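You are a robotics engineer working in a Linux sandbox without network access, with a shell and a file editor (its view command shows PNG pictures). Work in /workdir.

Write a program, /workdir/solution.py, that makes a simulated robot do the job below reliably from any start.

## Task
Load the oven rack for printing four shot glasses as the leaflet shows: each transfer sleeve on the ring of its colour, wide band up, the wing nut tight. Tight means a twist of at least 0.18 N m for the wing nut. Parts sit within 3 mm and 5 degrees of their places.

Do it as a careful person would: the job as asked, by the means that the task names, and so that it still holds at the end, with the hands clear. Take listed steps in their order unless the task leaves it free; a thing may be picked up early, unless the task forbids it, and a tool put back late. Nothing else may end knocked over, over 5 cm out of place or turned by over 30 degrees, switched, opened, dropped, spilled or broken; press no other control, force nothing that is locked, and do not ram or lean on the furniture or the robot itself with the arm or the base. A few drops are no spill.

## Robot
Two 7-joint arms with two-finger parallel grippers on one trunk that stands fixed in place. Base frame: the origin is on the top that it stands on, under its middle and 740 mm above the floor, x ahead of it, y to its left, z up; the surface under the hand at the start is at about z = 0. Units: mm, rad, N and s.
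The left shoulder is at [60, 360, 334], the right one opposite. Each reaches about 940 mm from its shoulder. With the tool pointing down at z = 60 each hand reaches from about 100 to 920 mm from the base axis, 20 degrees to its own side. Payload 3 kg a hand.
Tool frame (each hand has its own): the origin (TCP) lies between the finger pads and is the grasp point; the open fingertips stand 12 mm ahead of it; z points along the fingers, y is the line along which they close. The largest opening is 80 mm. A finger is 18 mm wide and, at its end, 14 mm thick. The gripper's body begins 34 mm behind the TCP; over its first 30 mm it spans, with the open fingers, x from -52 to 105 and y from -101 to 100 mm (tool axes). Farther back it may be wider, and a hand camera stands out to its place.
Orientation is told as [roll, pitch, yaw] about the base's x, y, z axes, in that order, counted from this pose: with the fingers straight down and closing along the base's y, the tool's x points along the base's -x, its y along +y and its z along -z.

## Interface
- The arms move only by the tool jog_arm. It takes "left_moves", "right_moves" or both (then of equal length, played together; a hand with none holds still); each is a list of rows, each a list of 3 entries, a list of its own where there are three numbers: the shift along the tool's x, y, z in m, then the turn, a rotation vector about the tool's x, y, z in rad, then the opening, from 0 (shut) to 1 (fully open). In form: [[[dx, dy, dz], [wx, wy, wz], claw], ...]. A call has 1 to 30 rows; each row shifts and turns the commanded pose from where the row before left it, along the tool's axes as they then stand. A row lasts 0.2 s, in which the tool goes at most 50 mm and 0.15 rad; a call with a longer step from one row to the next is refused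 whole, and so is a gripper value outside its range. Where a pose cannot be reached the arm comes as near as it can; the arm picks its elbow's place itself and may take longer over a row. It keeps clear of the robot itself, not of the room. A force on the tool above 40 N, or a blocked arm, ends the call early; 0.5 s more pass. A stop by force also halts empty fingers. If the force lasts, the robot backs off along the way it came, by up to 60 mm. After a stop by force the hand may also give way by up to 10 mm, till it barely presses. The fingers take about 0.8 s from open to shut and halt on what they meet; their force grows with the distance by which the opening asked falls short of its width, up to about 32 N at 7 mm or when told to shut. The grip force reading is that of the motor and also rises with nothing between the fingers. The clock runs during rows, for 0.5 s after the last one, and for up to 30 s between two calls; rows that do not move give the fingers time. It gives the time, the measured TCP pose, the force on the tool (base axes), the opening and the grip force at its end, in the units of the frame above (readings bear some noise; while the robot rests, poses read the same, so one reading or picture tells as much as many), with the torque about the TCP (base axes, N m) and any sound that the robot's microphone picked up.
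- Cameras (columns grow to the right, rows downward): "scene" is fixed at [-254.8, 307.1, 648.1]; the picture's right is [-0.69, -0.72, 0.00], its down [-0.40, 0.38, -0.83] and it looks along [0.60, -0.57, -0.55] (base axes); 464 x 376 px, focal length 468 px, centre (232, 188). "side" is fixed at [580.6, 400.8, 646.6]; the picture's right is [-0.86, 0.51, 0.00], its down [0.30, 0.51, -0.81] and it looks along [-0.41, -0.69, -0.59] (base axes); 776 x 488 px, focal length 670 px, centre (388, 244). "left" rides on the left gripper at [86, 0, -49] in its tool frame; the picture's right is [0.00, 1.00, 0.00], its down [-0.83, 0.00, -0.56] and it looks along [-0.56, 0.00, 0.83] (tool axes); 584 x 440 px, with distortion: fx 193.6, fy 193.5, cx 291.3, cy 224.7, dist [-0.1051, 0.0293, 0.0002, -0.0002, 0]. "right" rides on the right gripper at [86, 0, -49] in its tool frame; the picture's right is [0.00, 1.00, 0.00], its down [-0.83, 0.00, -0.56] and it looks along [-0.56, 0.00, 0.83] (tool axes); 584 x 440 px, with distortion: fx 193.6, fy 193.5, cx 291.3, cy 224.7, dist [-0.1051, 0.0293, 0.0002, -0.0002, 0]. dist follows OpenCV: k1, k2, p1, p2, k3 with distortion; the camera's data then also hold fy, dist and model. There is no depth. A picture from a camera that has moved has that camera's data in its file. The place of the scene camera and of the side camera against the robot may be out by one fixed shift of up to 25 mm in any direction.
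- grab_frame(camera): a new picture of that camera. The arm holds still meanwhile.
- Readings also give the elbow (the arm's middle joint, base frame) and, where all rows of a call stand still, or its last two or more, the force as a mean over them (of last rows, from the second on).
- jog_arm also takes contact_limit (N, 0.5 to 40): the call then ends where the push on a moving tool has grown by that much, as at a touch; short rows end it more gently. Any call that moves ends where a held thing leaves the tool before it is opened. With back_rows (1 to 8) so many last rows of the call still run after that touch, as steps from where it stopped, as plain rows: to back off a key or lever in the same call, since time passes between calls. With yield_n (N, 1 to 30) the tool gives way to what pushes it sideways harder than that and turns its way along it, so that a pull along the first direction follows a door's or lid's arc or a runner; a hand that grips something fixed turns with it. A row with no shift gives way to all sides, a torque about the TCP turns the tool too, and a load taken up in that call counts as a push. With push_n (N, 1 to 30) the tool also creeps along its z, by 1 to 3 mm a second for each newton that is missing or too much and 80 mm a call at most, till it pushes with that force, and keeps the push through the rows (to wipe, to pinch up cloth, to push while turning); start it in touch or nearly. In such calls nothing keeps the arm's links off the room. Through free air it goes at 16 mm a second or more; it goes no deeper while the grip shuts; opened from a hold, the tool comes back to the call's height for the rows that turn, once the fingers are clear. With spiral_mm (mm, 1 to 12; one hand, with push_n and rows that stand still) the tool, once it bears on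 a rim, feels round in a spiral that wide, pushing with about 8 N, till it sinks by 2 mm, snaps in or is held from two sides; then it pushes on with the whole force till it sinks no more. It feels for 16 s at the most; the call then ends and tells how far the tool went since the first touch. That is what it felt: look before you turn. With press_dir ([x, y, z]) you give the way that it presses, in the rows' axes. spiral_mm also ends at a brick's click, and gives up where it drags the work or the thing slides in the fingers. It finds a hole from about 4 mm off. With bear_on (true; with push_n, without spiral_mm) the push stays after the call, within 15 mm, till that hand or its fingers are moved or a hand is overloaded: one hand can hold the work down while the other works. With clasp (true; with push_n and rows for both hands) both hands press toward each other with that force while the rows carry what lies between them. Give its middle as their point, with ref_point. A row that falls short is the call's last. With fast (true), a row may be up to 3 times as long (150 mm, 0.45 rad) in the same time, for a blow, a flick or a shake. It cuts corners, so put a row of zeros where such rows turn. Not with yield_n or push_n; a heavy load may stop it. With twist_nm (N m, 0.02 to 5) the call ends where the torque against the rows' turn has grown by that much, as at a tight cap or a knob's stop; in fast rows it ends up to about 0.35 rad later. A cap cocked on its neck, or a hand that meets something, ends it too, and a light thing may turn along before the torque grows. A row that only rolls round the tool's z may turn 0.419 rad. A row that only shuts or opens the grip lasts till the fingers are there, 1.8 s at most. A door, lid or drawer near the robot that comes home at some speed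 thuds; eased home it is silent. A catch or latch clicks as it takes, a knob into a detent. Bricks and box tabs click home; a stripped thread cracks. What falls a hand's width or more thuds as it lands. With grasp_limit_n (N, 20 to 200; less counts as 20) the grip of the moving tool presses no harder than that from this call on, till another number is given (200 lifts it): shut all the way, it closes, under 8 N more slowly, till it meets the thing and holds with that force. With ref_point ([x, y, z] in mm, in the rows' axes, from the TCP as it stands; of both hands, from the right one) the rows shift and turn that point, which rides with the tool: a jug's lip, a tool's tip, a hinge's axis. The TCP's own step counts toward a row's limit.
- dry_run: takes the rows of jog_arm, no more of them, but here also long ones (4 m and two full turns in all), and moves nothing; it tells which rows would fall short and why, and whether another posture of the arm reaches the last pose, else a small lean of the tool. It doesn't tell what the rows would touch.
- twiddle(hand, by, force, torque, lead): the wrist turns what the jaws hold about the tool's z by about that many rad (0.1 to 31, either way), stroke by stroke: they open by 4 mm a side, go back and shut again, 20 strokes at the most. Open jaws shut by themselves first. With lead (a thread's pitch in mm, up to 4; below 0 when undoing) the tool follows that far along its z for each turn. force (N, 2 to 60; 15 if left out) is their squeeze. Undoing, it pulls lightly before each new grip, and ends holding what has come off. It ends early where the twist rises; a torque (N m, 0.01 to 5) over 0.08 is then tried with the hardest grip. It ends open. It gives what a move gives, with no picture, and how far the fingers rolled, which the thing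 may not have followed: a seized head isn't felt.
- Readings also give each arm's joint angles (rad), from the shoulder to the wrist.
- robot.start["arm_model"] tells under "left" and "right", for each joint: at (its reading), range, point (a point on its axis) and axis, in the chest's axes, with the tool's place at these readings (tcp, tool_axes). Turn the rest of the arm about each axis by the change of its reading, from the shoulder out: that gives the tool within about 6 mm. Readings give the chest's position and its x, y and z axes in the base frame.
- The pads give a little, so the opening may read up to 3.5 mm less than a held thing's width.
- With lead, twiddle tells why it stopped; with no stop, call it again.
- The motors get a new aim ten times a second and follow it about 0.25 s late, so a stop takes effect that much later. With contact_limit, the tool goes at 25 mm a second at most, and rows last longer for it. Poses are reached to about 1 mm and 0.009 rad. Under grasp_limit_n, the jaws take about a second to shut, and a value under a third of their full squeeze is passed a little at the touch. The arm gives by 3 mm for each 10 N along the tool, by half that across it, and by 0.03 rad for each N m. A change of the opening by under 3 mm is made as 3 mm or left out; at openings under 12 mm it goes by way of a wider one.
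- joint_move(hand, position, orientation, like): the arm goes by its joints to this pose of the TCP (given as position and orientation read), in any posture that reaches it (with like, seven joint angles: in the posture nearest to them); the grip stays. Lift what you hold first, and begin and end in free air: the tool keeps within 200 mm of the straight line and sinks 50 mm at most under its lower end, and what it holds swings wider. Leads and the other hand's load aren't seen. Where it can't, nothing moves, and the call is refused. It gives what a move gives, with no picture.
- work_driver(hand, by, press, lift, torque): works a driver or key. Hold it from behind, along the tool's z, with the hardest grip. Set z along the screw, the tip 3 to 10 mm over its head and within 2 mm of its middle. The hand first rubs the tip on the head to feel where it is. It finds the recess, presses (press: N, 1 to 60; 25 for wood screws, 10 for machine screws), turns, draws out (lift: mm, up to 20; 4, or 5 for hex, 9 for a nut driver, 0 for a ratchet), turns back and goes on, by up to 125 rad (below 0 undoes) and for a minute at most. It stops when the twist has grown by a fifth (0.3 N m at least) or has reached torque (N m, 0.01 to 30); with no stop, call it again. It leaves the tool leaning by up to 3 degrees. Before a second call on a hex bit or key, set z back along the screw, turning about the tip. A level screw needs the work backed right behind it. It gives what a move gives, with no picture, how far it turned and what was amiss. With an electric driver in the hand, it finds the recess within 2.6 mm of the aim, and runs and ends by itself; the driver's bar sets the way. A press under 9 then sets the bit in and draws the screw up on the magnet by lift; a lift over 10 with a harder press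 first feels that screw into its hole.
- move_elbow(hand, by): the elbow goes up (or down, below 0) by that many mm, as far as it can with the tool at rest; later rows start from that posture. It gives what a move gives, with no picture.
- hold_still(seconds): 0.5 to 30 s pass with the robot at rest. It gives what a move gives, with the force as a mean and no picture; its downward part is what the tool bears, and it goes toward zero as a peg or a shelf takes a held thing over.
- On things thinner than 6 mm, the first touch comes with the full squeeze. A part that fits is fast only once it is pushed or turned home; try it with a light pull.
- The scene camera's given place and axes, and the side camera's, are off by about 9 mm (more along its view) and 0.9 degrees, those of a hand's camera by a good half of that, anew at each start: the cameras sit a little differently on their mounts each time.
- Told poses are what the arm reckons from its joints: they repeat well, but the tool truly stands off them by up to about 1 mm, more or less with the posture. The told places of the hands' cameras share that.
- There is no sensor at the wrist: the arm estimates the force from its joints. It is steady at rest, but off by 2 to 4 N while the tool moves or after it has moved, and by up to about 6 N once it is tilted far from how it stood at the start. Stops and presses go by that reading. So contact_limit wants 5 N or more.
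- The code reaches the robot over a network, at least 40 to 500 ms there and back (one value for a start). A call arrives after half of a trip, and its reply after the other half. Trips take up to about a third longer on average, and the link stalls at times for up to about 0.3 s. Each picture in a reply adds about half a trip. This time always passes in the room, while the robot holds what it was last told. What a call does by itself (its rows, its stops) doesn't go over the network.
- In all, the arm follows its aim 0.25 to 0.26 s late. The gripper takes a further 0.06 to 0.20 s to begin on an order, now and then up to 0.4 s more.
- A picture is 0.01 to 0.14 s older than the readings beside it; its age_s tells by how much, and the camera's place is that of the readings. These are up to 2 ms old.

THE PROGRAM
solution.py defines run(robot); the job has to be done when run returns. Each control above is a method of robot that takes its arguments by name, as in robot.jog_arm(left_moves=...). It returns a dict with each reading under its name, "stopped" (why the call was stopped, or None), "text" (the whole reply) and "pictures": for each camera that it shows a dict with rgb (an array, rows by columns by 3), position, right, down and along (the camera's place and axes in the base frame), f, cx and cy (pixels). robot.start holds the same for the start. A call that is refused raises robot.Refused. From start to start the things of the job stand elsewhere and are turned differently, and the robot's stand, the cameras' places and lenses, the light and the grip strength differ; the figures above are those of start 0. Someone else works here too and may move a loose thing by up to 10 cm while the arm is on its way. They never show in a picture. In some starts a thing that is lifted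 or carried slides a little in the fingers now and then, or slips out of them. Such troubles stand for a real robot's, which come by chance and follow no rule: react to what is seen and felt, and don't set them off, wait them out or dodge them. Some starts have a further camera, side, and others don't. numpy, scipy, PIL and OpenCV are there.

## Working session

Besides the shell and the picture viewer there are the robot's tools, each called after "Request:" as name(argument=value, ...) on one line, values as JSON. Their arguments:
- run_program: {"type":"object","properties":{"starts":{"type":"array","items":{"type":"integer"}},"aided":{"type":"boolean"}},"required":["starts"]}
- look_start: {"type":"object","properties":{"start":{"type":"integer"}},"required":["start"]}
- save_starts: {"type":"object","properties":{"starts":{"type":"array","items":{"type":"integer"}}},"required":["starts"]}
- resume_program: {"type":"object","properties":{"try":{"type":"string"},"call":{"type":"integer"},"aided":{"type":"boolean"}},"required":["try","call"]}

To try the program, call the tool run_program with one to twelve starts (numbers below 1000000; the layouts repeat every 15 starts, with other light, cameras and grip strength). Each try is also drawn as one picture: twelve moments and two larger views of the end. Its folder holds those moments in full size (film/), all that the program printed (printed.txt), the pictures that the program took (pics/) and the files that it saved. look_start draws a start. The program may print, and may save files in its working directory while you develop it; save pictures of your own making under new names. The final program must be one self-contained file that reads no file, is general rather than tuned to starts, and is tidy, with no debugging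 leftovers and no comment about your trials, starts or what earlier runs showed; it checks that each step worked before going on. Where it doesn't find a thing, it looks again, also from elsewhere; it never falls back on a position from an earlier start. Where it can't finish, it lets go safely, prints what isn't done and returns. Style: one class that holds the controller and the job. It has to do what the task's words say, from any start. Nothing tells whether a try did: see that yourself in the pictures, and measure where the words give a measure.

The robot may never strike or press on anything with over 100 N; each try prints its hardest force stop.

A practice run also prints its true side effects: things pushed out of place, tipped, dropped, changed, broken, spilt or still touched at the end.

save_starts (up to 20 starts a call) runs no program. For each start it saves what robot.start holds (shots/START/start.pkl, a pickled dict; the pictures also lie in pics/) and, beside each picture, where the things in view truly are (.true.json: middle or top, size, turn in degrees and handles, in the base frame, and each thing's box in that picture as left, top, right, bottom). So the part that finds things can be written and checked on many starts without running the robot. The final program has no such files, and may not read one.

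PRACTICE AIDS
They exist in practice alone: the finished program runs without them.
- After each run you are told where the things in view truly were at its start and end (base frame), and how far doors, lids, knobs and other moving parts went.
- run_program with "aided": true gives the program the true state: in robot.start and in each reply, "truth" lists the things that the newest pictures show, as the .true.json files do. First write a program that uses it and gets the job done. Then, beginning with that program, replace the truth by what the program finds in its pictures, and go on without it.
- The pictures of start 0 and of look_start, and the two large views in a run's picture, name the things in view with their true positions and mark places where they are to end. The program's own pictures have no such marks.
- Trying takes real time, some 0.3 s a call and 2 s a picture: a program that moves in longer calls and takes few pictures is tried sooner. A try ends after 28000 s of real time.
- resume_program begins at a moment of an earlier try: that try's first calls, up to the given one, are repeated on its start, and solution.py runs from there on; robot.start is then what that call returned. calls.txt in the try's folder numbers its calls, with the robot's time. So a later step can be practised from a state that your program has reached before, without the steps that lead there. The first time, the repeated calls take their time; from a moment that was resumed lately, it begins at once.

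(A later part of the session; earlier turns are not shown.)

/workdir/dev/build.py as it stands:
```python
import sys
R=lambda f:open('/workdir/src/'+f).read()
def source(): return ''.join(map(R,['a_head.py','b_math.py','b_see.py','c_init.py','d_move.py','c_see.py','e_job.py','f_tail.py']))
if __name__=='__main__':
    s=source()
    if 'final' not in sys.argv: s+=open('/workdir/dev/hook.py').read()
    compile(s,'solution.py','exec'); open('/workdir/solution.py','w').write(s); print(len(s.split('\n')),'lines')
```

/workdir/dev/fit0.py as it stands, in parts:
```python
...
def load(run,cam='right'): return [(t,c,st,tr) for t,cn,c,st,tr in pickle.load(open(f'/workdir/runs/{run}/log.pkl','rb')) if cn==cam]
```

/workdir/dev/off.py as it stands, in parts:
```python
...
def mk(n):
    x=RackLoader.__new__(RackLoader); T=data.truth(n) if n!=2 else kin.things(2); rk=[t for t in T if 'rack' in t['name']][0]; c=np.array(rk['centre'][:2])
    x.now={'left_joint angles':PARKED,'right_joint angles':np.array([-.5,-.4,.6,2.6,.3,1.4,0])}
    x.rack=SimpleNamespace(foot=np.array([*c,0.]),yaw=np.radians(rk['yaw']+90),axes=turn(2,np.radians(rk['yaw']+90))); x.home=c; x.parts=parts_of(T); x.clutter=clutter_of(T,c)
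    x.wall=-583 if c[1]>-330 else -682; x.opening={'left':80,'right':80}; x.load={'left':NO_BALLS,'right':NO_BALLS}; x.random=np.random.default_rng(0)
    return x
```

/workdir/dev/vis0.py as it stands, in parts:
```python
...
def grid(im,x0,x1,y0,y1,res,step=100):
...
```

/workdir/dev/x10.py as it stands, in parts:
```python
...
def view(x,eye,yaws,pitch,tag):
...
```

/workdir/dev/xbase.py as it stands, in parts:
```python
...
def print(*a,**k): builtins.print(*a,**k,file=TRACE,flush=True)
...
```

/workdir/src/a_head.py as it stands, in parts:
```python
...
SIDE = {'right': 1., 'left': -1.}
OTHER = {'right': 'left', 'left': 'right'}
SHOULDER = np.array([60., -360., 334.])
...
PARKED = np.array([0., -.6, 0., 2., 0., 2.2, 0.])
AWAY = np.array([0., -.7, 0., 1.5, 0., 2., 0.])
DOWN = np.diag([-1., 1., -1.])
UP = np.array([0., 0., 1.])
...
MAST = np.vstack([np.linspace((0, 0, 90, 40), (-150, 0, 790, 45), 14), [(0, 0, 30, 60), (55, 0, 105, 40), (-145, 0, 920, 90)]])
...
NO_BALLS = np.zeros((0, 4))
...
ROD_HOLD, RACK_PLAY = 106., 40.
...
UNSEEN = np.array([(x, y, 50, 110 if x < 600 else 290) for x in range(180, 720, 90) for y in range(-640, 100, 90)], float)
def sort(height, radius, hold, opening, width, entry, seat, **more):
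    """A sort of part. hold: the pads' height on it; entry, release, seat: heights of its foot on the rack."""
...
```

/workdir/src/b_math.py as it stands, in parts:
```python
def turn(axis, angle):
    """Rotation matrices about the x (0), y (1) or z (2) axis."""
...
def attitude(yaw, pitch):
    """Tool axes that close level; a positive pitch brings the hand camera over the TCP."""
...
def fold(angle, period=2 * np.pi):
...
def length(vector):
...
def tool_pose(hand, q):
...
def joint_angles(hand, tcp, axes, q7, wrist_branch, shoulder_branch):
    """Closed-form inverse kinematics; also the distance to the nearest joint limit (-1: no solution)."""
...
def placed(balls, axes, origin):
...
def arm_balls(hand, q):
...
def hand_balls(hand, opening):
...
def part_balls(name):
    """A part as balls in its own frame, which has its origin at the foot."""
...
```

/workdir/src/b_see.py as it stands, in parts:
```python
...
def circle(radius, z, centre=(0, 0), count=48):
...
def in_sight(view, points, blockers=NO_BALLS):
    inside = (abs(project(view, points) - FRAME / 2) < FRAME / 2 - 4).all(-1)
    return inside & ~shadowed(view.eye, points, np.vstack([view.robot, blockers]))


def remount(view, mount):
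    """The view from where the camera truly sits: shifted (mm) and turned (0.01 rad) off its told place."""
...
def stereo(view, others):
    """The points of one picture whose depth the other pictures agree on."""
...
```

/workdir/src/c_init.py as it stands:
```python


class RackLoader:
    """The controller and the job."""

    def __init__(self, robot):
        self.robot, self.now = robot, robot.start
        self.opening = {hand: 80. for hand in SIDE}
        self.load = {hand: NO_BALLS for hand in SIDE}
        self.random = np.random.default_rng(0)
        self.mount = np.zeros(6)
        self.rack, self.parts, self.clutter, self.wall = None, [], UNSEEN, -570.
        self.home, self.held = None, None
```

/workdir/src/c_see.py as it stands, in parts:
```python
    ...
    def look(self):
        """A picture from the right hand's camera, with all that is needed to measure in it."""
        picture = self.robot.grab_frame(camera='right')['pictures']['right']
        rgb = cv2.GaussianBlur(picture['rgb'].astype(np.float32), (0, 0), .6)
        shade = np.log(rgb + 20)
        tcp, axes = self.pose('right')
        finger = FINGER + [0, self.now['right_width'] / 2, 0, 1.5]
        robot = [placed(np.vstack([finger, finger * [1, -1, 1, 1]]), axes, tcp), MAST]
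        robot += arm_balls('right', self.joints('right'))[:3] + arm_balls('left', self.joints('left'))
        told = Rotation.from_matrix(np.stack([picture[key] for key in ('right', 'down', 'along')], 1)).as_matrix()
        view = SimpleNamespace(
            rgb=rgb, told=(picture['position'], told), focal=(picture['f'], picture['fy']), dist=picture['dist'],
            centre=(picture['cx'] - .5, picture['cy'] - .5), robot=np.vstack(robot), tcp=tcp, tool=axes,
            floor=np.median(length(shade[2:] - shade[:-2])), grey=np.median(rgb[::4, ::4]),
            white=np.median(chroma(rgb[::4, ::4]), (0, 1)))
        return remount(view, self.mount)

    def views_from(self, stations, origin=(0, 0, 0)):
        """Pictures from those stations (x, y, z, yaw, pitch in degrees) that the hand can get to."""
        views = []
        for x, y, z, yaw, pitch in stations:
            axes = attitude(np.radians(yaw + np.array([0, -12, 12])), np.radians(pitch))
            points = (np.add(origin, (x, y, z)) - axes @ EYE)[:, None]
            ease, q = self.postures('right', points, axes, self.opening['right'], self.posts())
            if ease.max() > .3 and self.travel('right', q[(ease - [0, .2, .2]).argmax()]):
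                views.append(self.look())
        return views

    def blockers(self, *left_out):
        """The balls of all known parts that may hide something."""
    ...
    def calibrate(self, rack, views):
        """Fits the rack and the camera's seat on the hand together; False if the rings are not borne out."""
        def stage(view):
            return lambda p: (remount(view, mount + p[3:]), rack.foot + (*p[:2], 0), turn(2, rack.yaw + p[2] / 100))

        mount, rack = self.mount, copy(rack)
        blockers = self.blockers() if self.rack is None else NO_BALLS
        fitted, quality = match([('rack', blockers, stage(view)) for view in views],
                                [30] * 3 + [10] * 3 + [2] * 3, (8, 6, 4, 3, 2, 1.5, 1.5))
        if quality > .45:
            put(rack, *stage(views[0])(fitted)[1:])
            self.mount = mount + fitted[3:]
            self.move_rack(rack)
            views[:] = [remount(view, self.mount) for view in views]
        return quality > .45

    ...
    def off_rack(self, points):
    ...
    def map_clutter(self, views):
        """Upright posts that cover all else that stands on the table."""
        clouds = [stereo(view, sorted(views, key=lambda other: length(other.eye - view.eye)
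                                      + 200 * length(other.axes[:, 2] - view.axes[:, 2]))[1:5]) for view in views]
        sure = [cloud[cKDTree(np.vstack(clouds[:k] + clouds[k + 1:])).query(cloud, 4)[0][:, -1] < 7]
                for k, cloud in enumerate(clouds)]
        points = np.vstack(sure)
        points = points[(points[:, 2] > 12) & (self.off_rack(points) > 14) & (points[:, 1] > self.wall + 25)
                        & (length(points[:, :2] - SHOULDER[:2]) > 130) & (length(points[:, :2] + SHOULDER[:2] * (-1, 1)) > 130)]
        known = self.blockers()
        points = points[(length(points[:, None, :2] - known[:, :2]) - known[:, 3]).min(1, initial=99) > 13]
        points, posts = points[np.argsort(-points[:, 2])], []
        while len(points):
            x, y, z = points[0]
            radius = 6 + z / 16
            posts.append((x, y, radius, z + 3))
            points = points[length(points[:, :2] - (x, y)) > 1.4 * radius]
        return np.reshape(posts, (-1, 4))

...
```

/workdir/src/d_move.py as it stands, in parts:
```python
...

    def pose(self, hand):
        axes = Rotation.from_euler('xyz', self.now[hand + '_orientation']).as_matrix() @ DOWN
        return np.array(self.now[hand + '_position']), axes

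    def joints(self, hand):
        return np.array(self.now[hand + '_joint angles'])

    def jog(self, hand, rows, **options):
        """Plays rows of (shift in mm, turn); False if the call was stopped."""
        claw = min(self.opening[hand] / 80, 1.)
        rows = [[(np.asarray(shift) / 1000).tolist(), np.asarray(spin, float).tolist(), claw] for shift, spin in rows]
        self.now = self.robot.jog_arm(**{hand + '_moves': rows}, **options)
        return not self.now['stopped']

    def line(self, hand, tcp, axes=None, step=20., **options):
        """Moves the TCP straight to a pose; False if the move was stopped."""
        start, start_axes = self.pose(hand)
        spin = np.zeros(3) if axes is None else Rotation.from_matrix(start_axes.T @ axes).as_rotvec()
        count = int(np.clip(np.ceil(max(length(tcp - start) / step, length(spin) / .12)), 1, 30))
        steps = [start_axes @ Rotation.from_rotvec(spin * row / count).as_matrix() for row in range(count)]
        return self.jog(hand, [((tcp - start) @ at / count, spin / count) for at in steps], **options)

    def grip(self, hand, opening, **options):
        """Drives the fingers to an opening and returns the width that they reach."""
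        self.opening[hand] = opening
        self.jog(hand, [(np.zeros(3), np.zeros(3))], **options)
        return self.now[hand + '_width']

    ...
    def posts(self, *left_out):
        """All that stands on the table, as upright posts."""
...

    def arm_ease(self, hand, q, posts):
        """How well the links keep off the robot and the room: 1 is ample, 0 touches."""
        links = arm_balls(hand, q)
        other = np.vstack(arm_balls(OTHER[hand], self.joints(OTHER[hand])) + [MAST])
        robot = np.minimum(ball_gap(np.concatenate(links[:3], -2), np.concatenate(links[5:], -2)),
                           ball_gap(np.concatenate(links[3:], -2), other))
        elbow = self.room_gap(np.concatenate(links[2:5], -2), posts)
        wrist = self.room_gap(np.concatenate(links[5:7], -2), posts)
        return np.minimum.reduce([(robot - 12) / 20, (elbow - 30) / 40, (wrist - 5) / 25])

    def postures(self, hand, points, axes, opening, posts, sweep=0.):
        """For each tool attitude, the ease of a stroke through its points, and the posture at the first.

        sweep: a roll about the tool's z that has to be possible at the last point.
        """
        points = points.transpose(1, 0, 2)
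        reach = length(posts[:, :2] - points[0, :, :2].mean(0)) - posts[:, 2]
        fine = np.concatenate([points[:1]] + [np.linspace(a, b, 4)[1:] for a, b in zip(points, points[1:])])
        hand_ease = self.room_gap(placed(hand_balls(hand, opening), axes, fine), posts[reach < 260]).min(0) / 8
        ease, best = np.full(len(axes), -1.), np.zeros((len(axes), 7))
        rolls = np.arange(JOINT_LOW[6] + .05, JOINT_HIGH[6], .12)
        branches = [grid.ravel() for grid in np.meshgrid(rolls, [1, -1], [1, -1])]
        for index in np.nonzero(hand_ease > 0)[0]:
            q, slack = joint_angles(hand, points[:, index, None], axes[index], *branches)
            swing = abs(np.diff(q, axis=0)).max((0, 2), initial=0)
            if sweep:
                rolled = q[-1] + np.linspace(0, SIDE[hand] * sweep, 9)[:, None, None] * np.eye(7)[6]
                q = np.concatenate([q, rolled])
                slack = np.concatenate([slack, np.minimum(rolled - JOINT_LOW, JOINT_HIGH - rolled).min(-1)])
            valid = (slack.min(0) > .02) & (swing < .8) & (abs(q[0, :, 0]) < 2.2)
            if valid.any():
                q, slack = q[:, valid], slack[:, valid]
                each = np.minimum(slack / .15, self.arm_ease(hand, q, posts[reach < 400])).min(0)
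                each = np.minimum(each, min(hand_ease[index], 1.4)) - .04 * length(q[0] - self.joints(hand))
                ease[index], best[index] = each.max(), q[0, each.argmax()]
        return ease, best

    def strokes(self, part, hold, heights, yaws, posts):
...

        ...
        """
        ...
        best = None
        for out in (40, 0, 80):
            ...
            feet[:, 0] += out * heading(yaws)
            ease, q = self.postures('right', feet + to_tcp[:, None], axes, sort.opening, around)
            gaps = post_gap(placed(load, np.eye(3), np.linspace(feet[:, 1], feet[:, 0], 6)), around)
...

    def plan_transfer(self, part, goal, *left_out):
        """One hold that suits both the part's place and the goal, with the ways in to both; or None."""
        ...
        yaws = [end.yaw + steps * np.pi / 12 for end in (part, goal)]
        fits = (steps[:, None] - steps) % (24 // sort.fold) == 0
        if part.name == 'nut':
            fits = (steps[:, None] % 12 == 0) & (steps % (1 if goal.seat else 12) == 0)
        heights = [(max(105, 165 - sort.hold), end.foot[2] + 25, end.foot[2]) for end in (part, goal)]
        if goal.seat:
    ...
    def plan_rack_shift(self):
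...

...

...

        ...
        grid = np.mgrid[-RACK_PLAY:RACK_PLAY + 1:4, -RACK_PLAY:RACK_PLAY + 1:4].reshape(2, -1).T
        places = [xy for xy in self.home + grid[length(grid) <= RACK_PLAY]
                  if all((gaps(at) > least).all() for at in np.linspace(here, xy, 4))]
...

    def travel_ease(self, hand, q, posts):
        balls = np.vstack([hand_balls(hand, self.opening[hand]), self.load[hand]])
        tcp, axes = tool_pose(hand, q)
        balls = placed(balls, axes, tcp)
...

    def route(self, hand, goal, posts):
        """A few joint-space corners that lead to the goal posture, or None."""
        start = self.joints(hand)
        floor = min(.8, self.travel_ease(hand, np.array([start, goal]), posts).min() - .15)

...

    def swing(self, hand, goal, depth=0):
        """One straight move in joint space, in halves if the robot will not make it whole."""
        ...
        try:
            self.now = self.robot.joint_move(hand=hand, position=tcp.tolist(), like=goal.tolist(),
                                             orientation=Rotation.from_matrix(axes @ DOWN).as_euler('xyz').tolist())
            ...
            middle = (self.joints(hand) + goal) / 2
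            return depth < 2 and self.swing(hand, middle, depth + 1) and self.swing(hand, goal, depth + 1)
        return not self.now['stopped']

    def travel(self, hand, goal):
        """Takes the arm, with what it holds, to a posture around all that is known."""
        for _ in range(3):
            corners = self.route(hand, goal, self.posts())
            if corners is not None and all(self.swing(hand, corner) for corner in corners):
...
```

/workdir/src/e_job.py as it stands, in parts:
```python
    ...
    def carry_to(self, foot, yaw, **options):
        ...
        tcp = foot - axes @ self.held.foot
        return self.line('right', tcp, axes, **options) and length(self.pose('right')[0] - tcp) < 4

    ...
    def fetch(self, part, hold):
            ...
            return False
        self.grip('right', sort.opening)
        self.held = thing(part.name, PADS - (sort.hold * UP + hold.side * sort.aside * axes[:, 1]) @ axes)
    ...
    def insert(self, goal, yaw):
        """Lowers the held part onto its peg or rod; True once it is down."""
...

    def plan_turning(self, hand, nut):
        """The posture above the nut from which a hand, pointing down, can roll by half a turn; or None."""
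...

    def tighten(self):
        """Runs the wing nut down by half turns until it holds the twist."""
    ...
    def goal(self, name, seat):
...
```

```bash
cd /workdir; cat > dev/st.py <<'E'
import sys,pickle,time; sys.path.insert(0,'/workdir/dev')
import build; exec(build.source())
np.set_printoptions(precision=2,suppress=True,linewidth=220)
def log(run): return pickle.load(open('/workdir/runs/%s/log.pkl'%run,'rb'))
def at(run,k=None,L=None):
    x=RackLoader.__new__(RackLoader); L=L or log(run)
    e=L[-1 if k is None else k]; vars(x).update(pickle.load(open('/workdir/runs/%s/state.pkl'%run,'rb')) if k is None else e['state']); x.now=e['now']
    return x
def view_of(x,e):
    x.now=e['now']; x.robot=SimpleNamespace(grab_frame=lambda camera:{'pictures':{'right':e['picture']}}); return x.look()
def drawmap(x,out,s=1.1):
    im=np.full((int(800*s),int(860*s),3),255,np.uint8); P=lambda p:(int((80-p[1])*s),int((760-p[0])*s))
    for p in sorted(x.posts(),key=lambda p:p[3]):
        c=cv2.applyColorMap(np.uint8([[min(p[3],255)]]),cv2.COLORMAP_JET)[0,0]; cv2.circle(im,P(p),int(p[2]*s),tuple(map(int,c)),-1)
    for v in range(0,800,100): cv2.putText(im,str(v),P((v,75)),0,.4,(0,0,0)); cv2.putText(im,str(-v),P((-20,-v)),0,.4,(0,0,0))
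    cv2.line(im,P((0,x.wall)),P((760,x.wall)),(0,0,0)); 
    for p in x.parts: cv2.putText(im,p.name,P(p.foot),0,.4,(0,0,0))
    cv2.imwrite(out,im)
E
cat > dev/t2.py <<'E'
from st import *
x=at('020_start1'); drawmap(x,'/workdir/tmp/map.png')
E
python dev/t2.py
```

```text
(no output)
```

View /workdir/tmp/map.png

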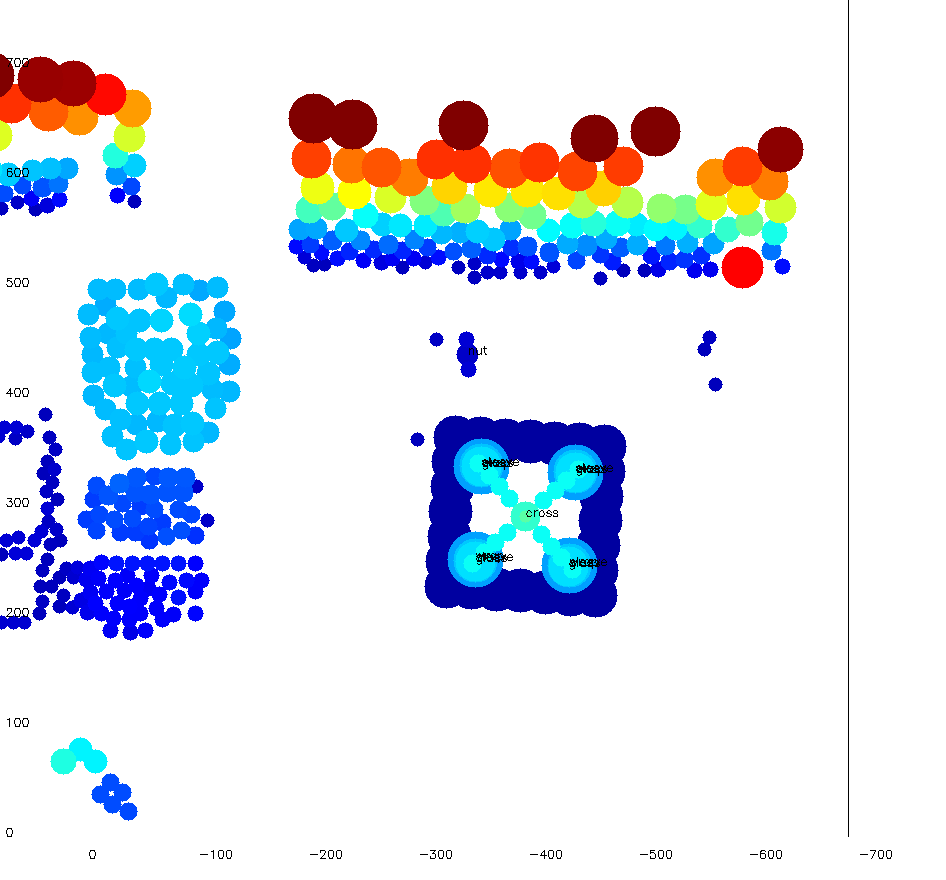

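```bash
cd /workdir; tail -32 runs/020_start1/trace.txt | cut -c1-150 | grep -v '^  File\|~~\|^    try\|^    [a-z]' | tail -14; cat > dev/t2.py <<'E'
from st import *
from scipy.sparse.csgraph import connected_components
for run in ['020_start1','019_start0','019_start11']:
    L=log(run); x=at(run,L=L)
    if not hasattr(x,'held'): x.held=None
    e0=[e for e in L if 'survey' in e['stack']]
    k=[i for i,e in enumerate(L) if 'survey' not in e['stack']]
    if k: x=at(run,k[0],L)
    views=[view_of(x,e) for e in e0[:7]]
    clouds = [stereo(view, sorted(views, key=lambda other: length(other.eye - view.eye)+ 200 * length(other.axes[:, 2] - view.axes[:, 2]))[1:5]) for view in views]
    sure = [cloud[cKDTree(np.vstack(clouds[:k] + clouds[k + 1:])).query(cloud, 4)[0][:, -1] < 7] for k, cloud in enumerate(clouds)]
    points=np.vstack(sure)
    points = points[(points[:, 2] > 12) & (x.off_rack(points) > 14) & (points[:, 1] > x.wall + 25)& (length(points[:, :2] - SHOULDER[:2]) > 130) & (length(points[:, :2] + SHOULDER[:2] * (-1, 1)) > 130)]
    known = x.blockers()
    points = points[(length(points[:, None, :2] - known[:, :2]) - known[:, 3]).min(1, initial=99) > 13]
    t=cKDTree(points); n,lab=connected_components(t.sparse_distance_matrix(t,10))
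    print(run,len(points),n)
    for c in np.argsort(-np.bincount(lab)):
        p=points[lab==c]
        if p[:,1].mean()<60: print('  ',len(p),p.min(0).round(),p.max(0).round())
x=at('020_start1'); nut=[p for p in x.parts if p.name=='nut'][0]
x.clutter=x.clutter[length(x.clutter[:,:2]-nut.foot[:2])>50]; print(x.plan_transfer(nut,x.goal('nut','rod')))
E
python dev/t2.py
```

```text
< load_next cross [rod] = None (28s)
 < plan_transfer <nut [ 437.7  -345.39   -0.  ] y4 q0.62> <nut [ 290.63 -397.64  111.45] y-4 @rod> = None
 > relay <nut [ 437.7  -345.39   -0.  ] y4 q0.62> <nut [ 290.63 -397.64  111.45] y-4 @rod> 0
  < plan_transfer <nut [ 437.7  -345.39   -0.  ] y4 q0.62> <nut [ 460. -235.    0.] y17> = None
  < plan_transfer <nut [ 437.7  -345.39   -0.  ] y4 q0.62> <nut [ 175. -625.    0.] y-67> = None
  < plan_transfer <nut [ 437.7  -345.39   -0.  ] y4 q0.62> <nut [ 175. -595.    0.] y-64> = None
  < plan_transfer <nut [ 437.7  -345.39   -0.  ] y4 q0.62> <nut [ 190. -640.    0.] y-65> = None
  < plan_transfer <nut [ 437.7  -345.39   -0.  ] y4 q0.62> <nut [ 190. -565.    0.] y-58> = None
  < plan_transfer <nut [ 437.7  -345.39   -0.  ] y4 q0.62> <nut [ 190. -595.    0.] y-61> = None
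 < relay  = False (7s)
Traceback (most recent call last):
<run_path>.Unfinished: the hand has no way to take a nut to the rack

END real 472 s, robot 532 s, 365 calls, 109 pics
020_start1 25527 51
   12387 [ 510. -638.   12.] [ 653. -191.  279.]
   4089 [ 346. -130.   12.] [505.   8.  84.]
   2037 [ 185. -105.   12.] [254.  43.  32.]
   1690 [ 268. -100.   32.] [331.   4.  51.]
   286 [573. -46.  13.] [623. -22. 112.]
   79 [ 620. -524.  236.] [ 638. -502.  260.]
   54 [ 61. -10.  86.] [79. 32. 90.]
   31 [ 21. -39.  42.] [ 48. -16.  48.]
   18 [314. -95.  12.] [330. -84.  25.]
   17 [ 619. -381.  225.] [ 627. -372.  232.]
   5 [ 607. -559.  204.] [ 613. -554.  213.]
   4 [ 588. -543.  167.] [ 593. -537.  175.]
   3 [ 382. -103.   13.] [382. -92.  13.]
   3 [ 584. -572.  165.] [ 588. -562.  167.]
   3 [568.   3.  12.] [573.   8.  15.]
   3 [268. -93.  14.] [273. -92.  17.]
   2 [ 588. -586.  167.] [ 592. -586.  169.]
   2 [ 599. -539.  189.] [ 603. -539.  191.]
   2 [283. -95.  12.] [288. -95.  12.]
   1 [422.  33.  20.] [422.  33.  20.]
   1 [383.  37.  13.] [383.  37.  13.]
   1 [ 251. -503.   12.] [ 251. -503.   12.]
   1 [ 329. -515.   14.] [ 329. -515.   14.]
019_start0 23166 38
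   11033 [ 540. -491.   12.] [654. -47. 216.]
   4570 [347. -36.  12.] [505. 108.  83.]
   1590 [267.  -3.  13.] [330. 108.  51.]
   1539 [183.  -2.  12.] [254. 120.  33.]
   575 [ 655. -378.  237.] [ 687. -283.  273.]
   473 [ 645. -270.  225.] [ 678. -143.  273.]
   69 [  7. -48.  47.] [ 47. -14.  62.]
   49 [ 57. -27.  98.] [ 75.  32. 105.]
   26 [ 647. -483.  197.] [ 657. -473.  219.]
   24 [70. -7. 90.] [78. 15. 91.]
   19 [ 648. -241.  225.] [ 658. -225.  234.]
   12 [ 612. -154.  153.] [ 622. -139.  163.]
   6 [ 50. -30.  86.] [ 55. -22.  90.]
   4 [302.  -5.  12.] [307.   6.  14.]
   3 [ 647. -412.  207.] [ 652. -409.  211.]
   2 [ 674. -447.  263.] [ 675. -445.  267.]
   1 [ 668. -477.  250.] [ 668. -477.  250.]
   1 [ 544. -138.   12.] [ 544. -138.   12.]
019_start11 22013 54
   5808 [ 489. -657.   12.] [ 603. -219.  221.]
   3769 [ 345. -132.   48.] [506.   5.  82.]
   2904 [ 546. -514.  109.] [ 600. -226.  212.]
   2399 [ 184. -105.   12.] [350. 175.  33.]
   1590 [ 267. -101.   28.] [330.   2.  50.]
   463 [ 600. -376.  223.] [ 632. -298.  273.]
   224 [570. -51.  12.] [629. -23. 116.]
   197 [ 544. -355.  109.] [ 570. -272.  134.]
   194 [ 593. -275.  216.] [ 629. -226.  274.]
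   77 [ 545. -257.  107.] [ 562. -237.  134.]
   55 [ 548. -609.  112.] [ 562. -582.  131.]
   45 [ 15. -45.  46.] [ 47. -15.  48.]
   42 [ 67. -13.  87.] [ 78.  22. 104.]
   39 [ 490. -131.   12.] [ 505. -112.   38.]
   27 [ 606. -503.  239.] [ 614. -487.  250.]
   20 [ 283. -108.   12.] [318. -94.  16.]
   19 [ 621. -520.  262.] [ 629. -506.  273.]
   3 [ 393. -576.   14.] [ 394. -570.   15.]
   3 [ 568. -606.  139.] [ 568. -600.  139.]
   3 [ 618. -548.  259.] [ 626. -545.  266.]
   3 [373.  39.  12.] [384.  39.  12.]
   2 [ 331. -494.   13.] [ 331. -489.   13.]
   2 [ 265. -487.   12.] [ 269. -486.   16.]
   1 [ 437. -476.   12.] [ 437. -476.   12.]
   1 [ 593. -341.  211.] [ 593. -341.  211.]
   1 [ 419. -116.   14.] [ 419. -116.   14.]
   1 [ 560. -513.  141.] [ 560. -513.  141.]
   1 [ 567. -555.  157.] [ 567. -555.  157.]
   1 [ 325. -602.   24.] [ 325. -602.   24.]
   1 [ 400. -591.   12.] [ 400. -591.   12.]
   1 [ 614. -522.  240.] [ 614. -522.  240.]
None
```

```bash
cd /workdir; cp -r src src_020; python - <<'E'
import re
def sub(f,pairs):
    s=open('src/'+f).read()
    for a,b in pairs:
        assert a in s,(f,a)
        s=s.replace(a,b)
    open('src/'+f,'w').write(s)
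open('src/c_init.py','w').write('''

class RackLoader:
    """The controller and the job. One hand works at a time."""

    def __init__(self, robot):
        self.robot, self.now = robot, robot.start
        self.hand, self.held = 'right', None
        self.opening = {hand: 80. for hand in SIDE}
        self.mount = {hand: np.zeros(6) for hand in SIDE}
        self.random = np.random.default_rng(0)
        self.rack, self.parts, self.clutter, self.wall = None, [], UNSEEN, -570.
        self.shifted = np.zeros(2)
''')
sub('d_move.py',[
('''    def pose(self, hand):
        axes = Rotation.from_euler('xyz', self.now[hand + '_orientation']).as_matrix() @ DOWN
        return np.array(self.now[hand + '_position']), axes

    def joints(self, hand):
        return np.array(self.now[hand + '_joint angles'])
''','''    def reading(self, name):
        return np.array(self.now[f'{self.hand}_{name}'])

    def pose(self):
        return self.reading('position'), Rotation.from_euler('xyz', self.reading('orientation')).as_matrix() @ DOWN

    def other_arm(self):
        """The resting arm and the camera mast as balls."""
        hand = OTHER[self.hand]
        return np.vstack(arm_balls(hand, np.array(self.now[hand + '_joint angles'])) + [MAST])

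    def load(self):
        """The held part as balls in the tool's frame."""
        return placed(part_balls(self.held.name), self.held.axes, self.held.foot) if self.held else NO_BALLS
'''),
('def jog(self, hand, rows','def jog(self, rows'),("self.opening[hand] / 80","self.opening[self.hand] / 80"),("{hand + '_moves'","{self.hand + '_moves'"),
('def line(self, hand, ','def line(self, '),('self.pose(hand)','self.pose()'),('self.jog(hand, ','self.jog('),
('def grip(self, hand, ','def grip(self, '),('self.opening[hand] = opening','self.opening[self.hand] = opening'),("self.now[hand + '_width']","self.reading('width')"),
('def arm_ease(self, hand, ','def arm_ease(self, '),('links = arm_balls(hand, q)','links = arm_balls(self.hand, q)'),
("        other = np.vstack(arm_balls(OTHER[hand], self.joints(OTHER[hand])) + [MAST])\n",''),("-2), other))","-2), self.other_arm()))"),
('def postures(self, hand, ','def postures(self, '),('hand_balls(hand, opening)','hand_balls(self.hand, opening)'),('joint_angles(hand, points','joint_angles(self.hand, points'),
('SIDE[hand] * sweep','SIDE[self.hand] * sweep'),('self.arm_ease(hand, ','self.arm_ease('),('self.joints(hand)',"self.reading('joint angles')"),
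("self.postures('right', ",'self.postures('),
('def travel_ease(self, hand, ','def travel_ease(self, '),('hand_balls(hand, self.opening[hand]), self.load[hand]','hand_balls(self.hand, self.opening[self.hand]), self.load()'),
('tool_pose(hand, ','tool_pose(self.hand, '),('def route(self, hand, ','def route(self, '),('self.travel_ease(hand, ','self.travel_ease('),
('def swing(self, hand, ','def swing(self, '),('hand=hand','hand=self.hand'),('self.swing(hand, ','self.swing('),('def travel(self, hand, ','def travel(self, '),('self.route(hand, ','self.route('),
("""        fits = (steps[:, None] - steps) % (24 // sort.fold) == 0
        if part.name == 'nut':
            fits = (steps[:, None] % 12 == 0) & (steps % (1 if goal.seat else 12) == 0)
""","""        fits = (steps[:, None] - steps) % (24 // sort.fold) == 0
        if part.name == 'nut':
            fits = (abs(fold(steps[:, None], 12)) <= 2) & (fits | bool(goal.seat))
"""),
("self.home + grid[length(grid) <= RACK_PLAY]","here - self.shifted + grid[length(grid) <= RACK_PLAY]"),
])
sub('c_see.py',[
('''"""A picture from the right hand's camera''','''"""A picture from the hand's camera'''),
("camera='right')['pictures']['right']","camera=self.hand)['pictures'][self.hand]"),("self.pose('right')","self.pose()"),("self.now['right_width']","self.reading('width')"),
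("axes, tcp), MAST]\n        robot += arm_balls('right', self.joints('right'))[:3] + arm_balls('left', self.joints('left'))","axes, tcp), self.other_arm()]\n        robot += arm_balls(self.hand, self.reading('joint angles'))[:3]"),
("robot=np.vstack(robot), tcp=tcp, tool=axes,","robot=np.vstack(robot), load=placed(self.load(), axes, tcp),"),
("remount(view, self.mount)","remount(view, self.mount[self.hand])"),
("self.postures('right', points, axes, self.opening['right']","self.postures(points, axes, self.opening[self.hand]"),("self.travel('right', ","self.travel("),
("mount, rack = self.mount, copy(rack)","mount, rack = self.mount[self.hand], copy(rack)"),("self.mount = mount","self.mount[self.hand] = mount"),
("        points, posts = points[np.argsort(-points[:, 2])], []","        points = points[cKDTree(points).query(points, 12)[0][:, -1] < 15]\n        points, posts = points[np.argsort(-points[:, 2])], []"),
])
sub('b_see.py',[("np.vstack([view.robot, blockers])","np.vstack([view.robot, view.load, blockers])")])
sub('e_job.py',[("self.line('right', ","self.line("),("self.pose('right')","self.pose()"),("self.grip('right', ","self.grip("),("self.travel('right', ","self.travel("),("self.postures('right', ","self.postures("),("self.now['right_width']","self.reading('width')")])
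s=open('src/e_job.py').read()
a=s.index('    def plan_turning'); b=s.index('    def tighten')
s=s[:a]+'''    def plan_turning(self, nut):
        """The yaw and posture above the nut from which the hand, pointing down, can roll by half a turn."""
        yaws = np.arange(24) * np.pi / 12
        points = np.tile(nut.foot + np.outer([75, 16, 8], UP), (len(yaws), 1, 1))
        posts = self.posts(nut)
        ease, q = self.postures(points, attitude(yaws, 0), 56, posts[length(posts[:, :2] - nut.foot[:2]) > 8], np.pi + .1)
        return SimpleNamespace(ease=ease.max(), q=q[ease.argmax()], yaw=yaws[ease.argmax()])

'''+s[b:]
open('src/e_job.py','w').write(s)
s=open('dev/off.py').read().replace("x.load={'left':NO_BALLS,'right':NO_BALLS}","x.hand='right'; x.held=None; x.shifted=np.zeros(2)").replace("x.home=c;","x.home=c.copy();"); open('dev/off.py','w').write(s)
E
cat > dev/dbg2.py <<'E'
from off import *
for n in range(15): x=mk(n); print(n,x.rack.foot[:2],round(np.degrees(x.rack.yaw)),'nut',[p.foot[:2] for p in x.parts if p.name=='nut'][0]-x.rack.foot[:2],end=' | ')
print()
x=mk(3); x.parts=[]; x.hand='left'; x.now['left_joint angles']=PARKED; x.clutter=x.clutter+[40,0,0,0]
X=np.arange(220,350,15); print('   ',X)
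for y in range(-450,-240,25):
    o=[]
    for px in X:
        x.rack.foot[:2]=px,y; q=AWAY.copy(); q[0]=np.arctan2(y+360,px-60); x.now['right_joint angles']=q
        o.append(x.plan_turning(x.goal('nut','rod')).ease)
    print(y,np.array(o))
E
python dev/dbg2.py
```

```text
0 [ 234. -286.] 0 nut [135.  44.] | 1 [ 291. -398.] -4 nut [148.  53.] | 2 [ 239. -287.] 0 nut [206. -17.] | 3 [ 261. -397.] 0 nut [190.  66.] | 4 [ 269. -400.] -2 nut [176.  78.] | 5 [ 245. -390.] -3 nut [214.  44.] | 6 [ 237. -397.] 5 nut [208.  52.] | 7 [ 255. -291.] 9 nut [169.  30.] | 8 [ 238. -386.] -3 nut [174.  50.] | 9 [ 247. -384.] -2 nut [130.  56.] | 10 [ 257. -394.] -2 nut [211.  14.] | 11 [ 293. -384.] 1 nut [150. -65.] | 12 [ 259. -403.] -3 nut [170.  91.] | 13 [ 269. -391.] 1 nut [158.  -2.] | 14 [ 255. -380.] 3 nut [165. -49.] | 
    [220 235 250 265 280 295 310 325 340]
-450 [-1. -1. -1. -1. -1. -1. -1. -1. -1.]
-425 [-1. -1. -1. -1. -1. -1. -1. -1. -1.]
-400 [-1.   -1.   -0.78 -0.19  0.49  1.09  1.29  1.   -1.  ]
-375 [-1.   -0.52  0.02  0.66  1.26  1.3   1.3   1.3   1.3 ]
-350 [-0.54  0.15  0.81  1.28  1.3   1.31  1.31  1.31  1.31]
-325 [-0.29  0.41  1.13  1.31  1.31  1.31  1.31  1.31  1.31]
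-300 [0.06 0.72 1.32 1.32 1.32 1.32 1.32 1.32 1.32]
-275 [0.59 1.22 1.32 1.32 1.32 1.32 1.32 1.32 1.32]
-250 [1.2  1.32 1.32 1.32 1.32 1.32 1.32 1.32 1.32]
```

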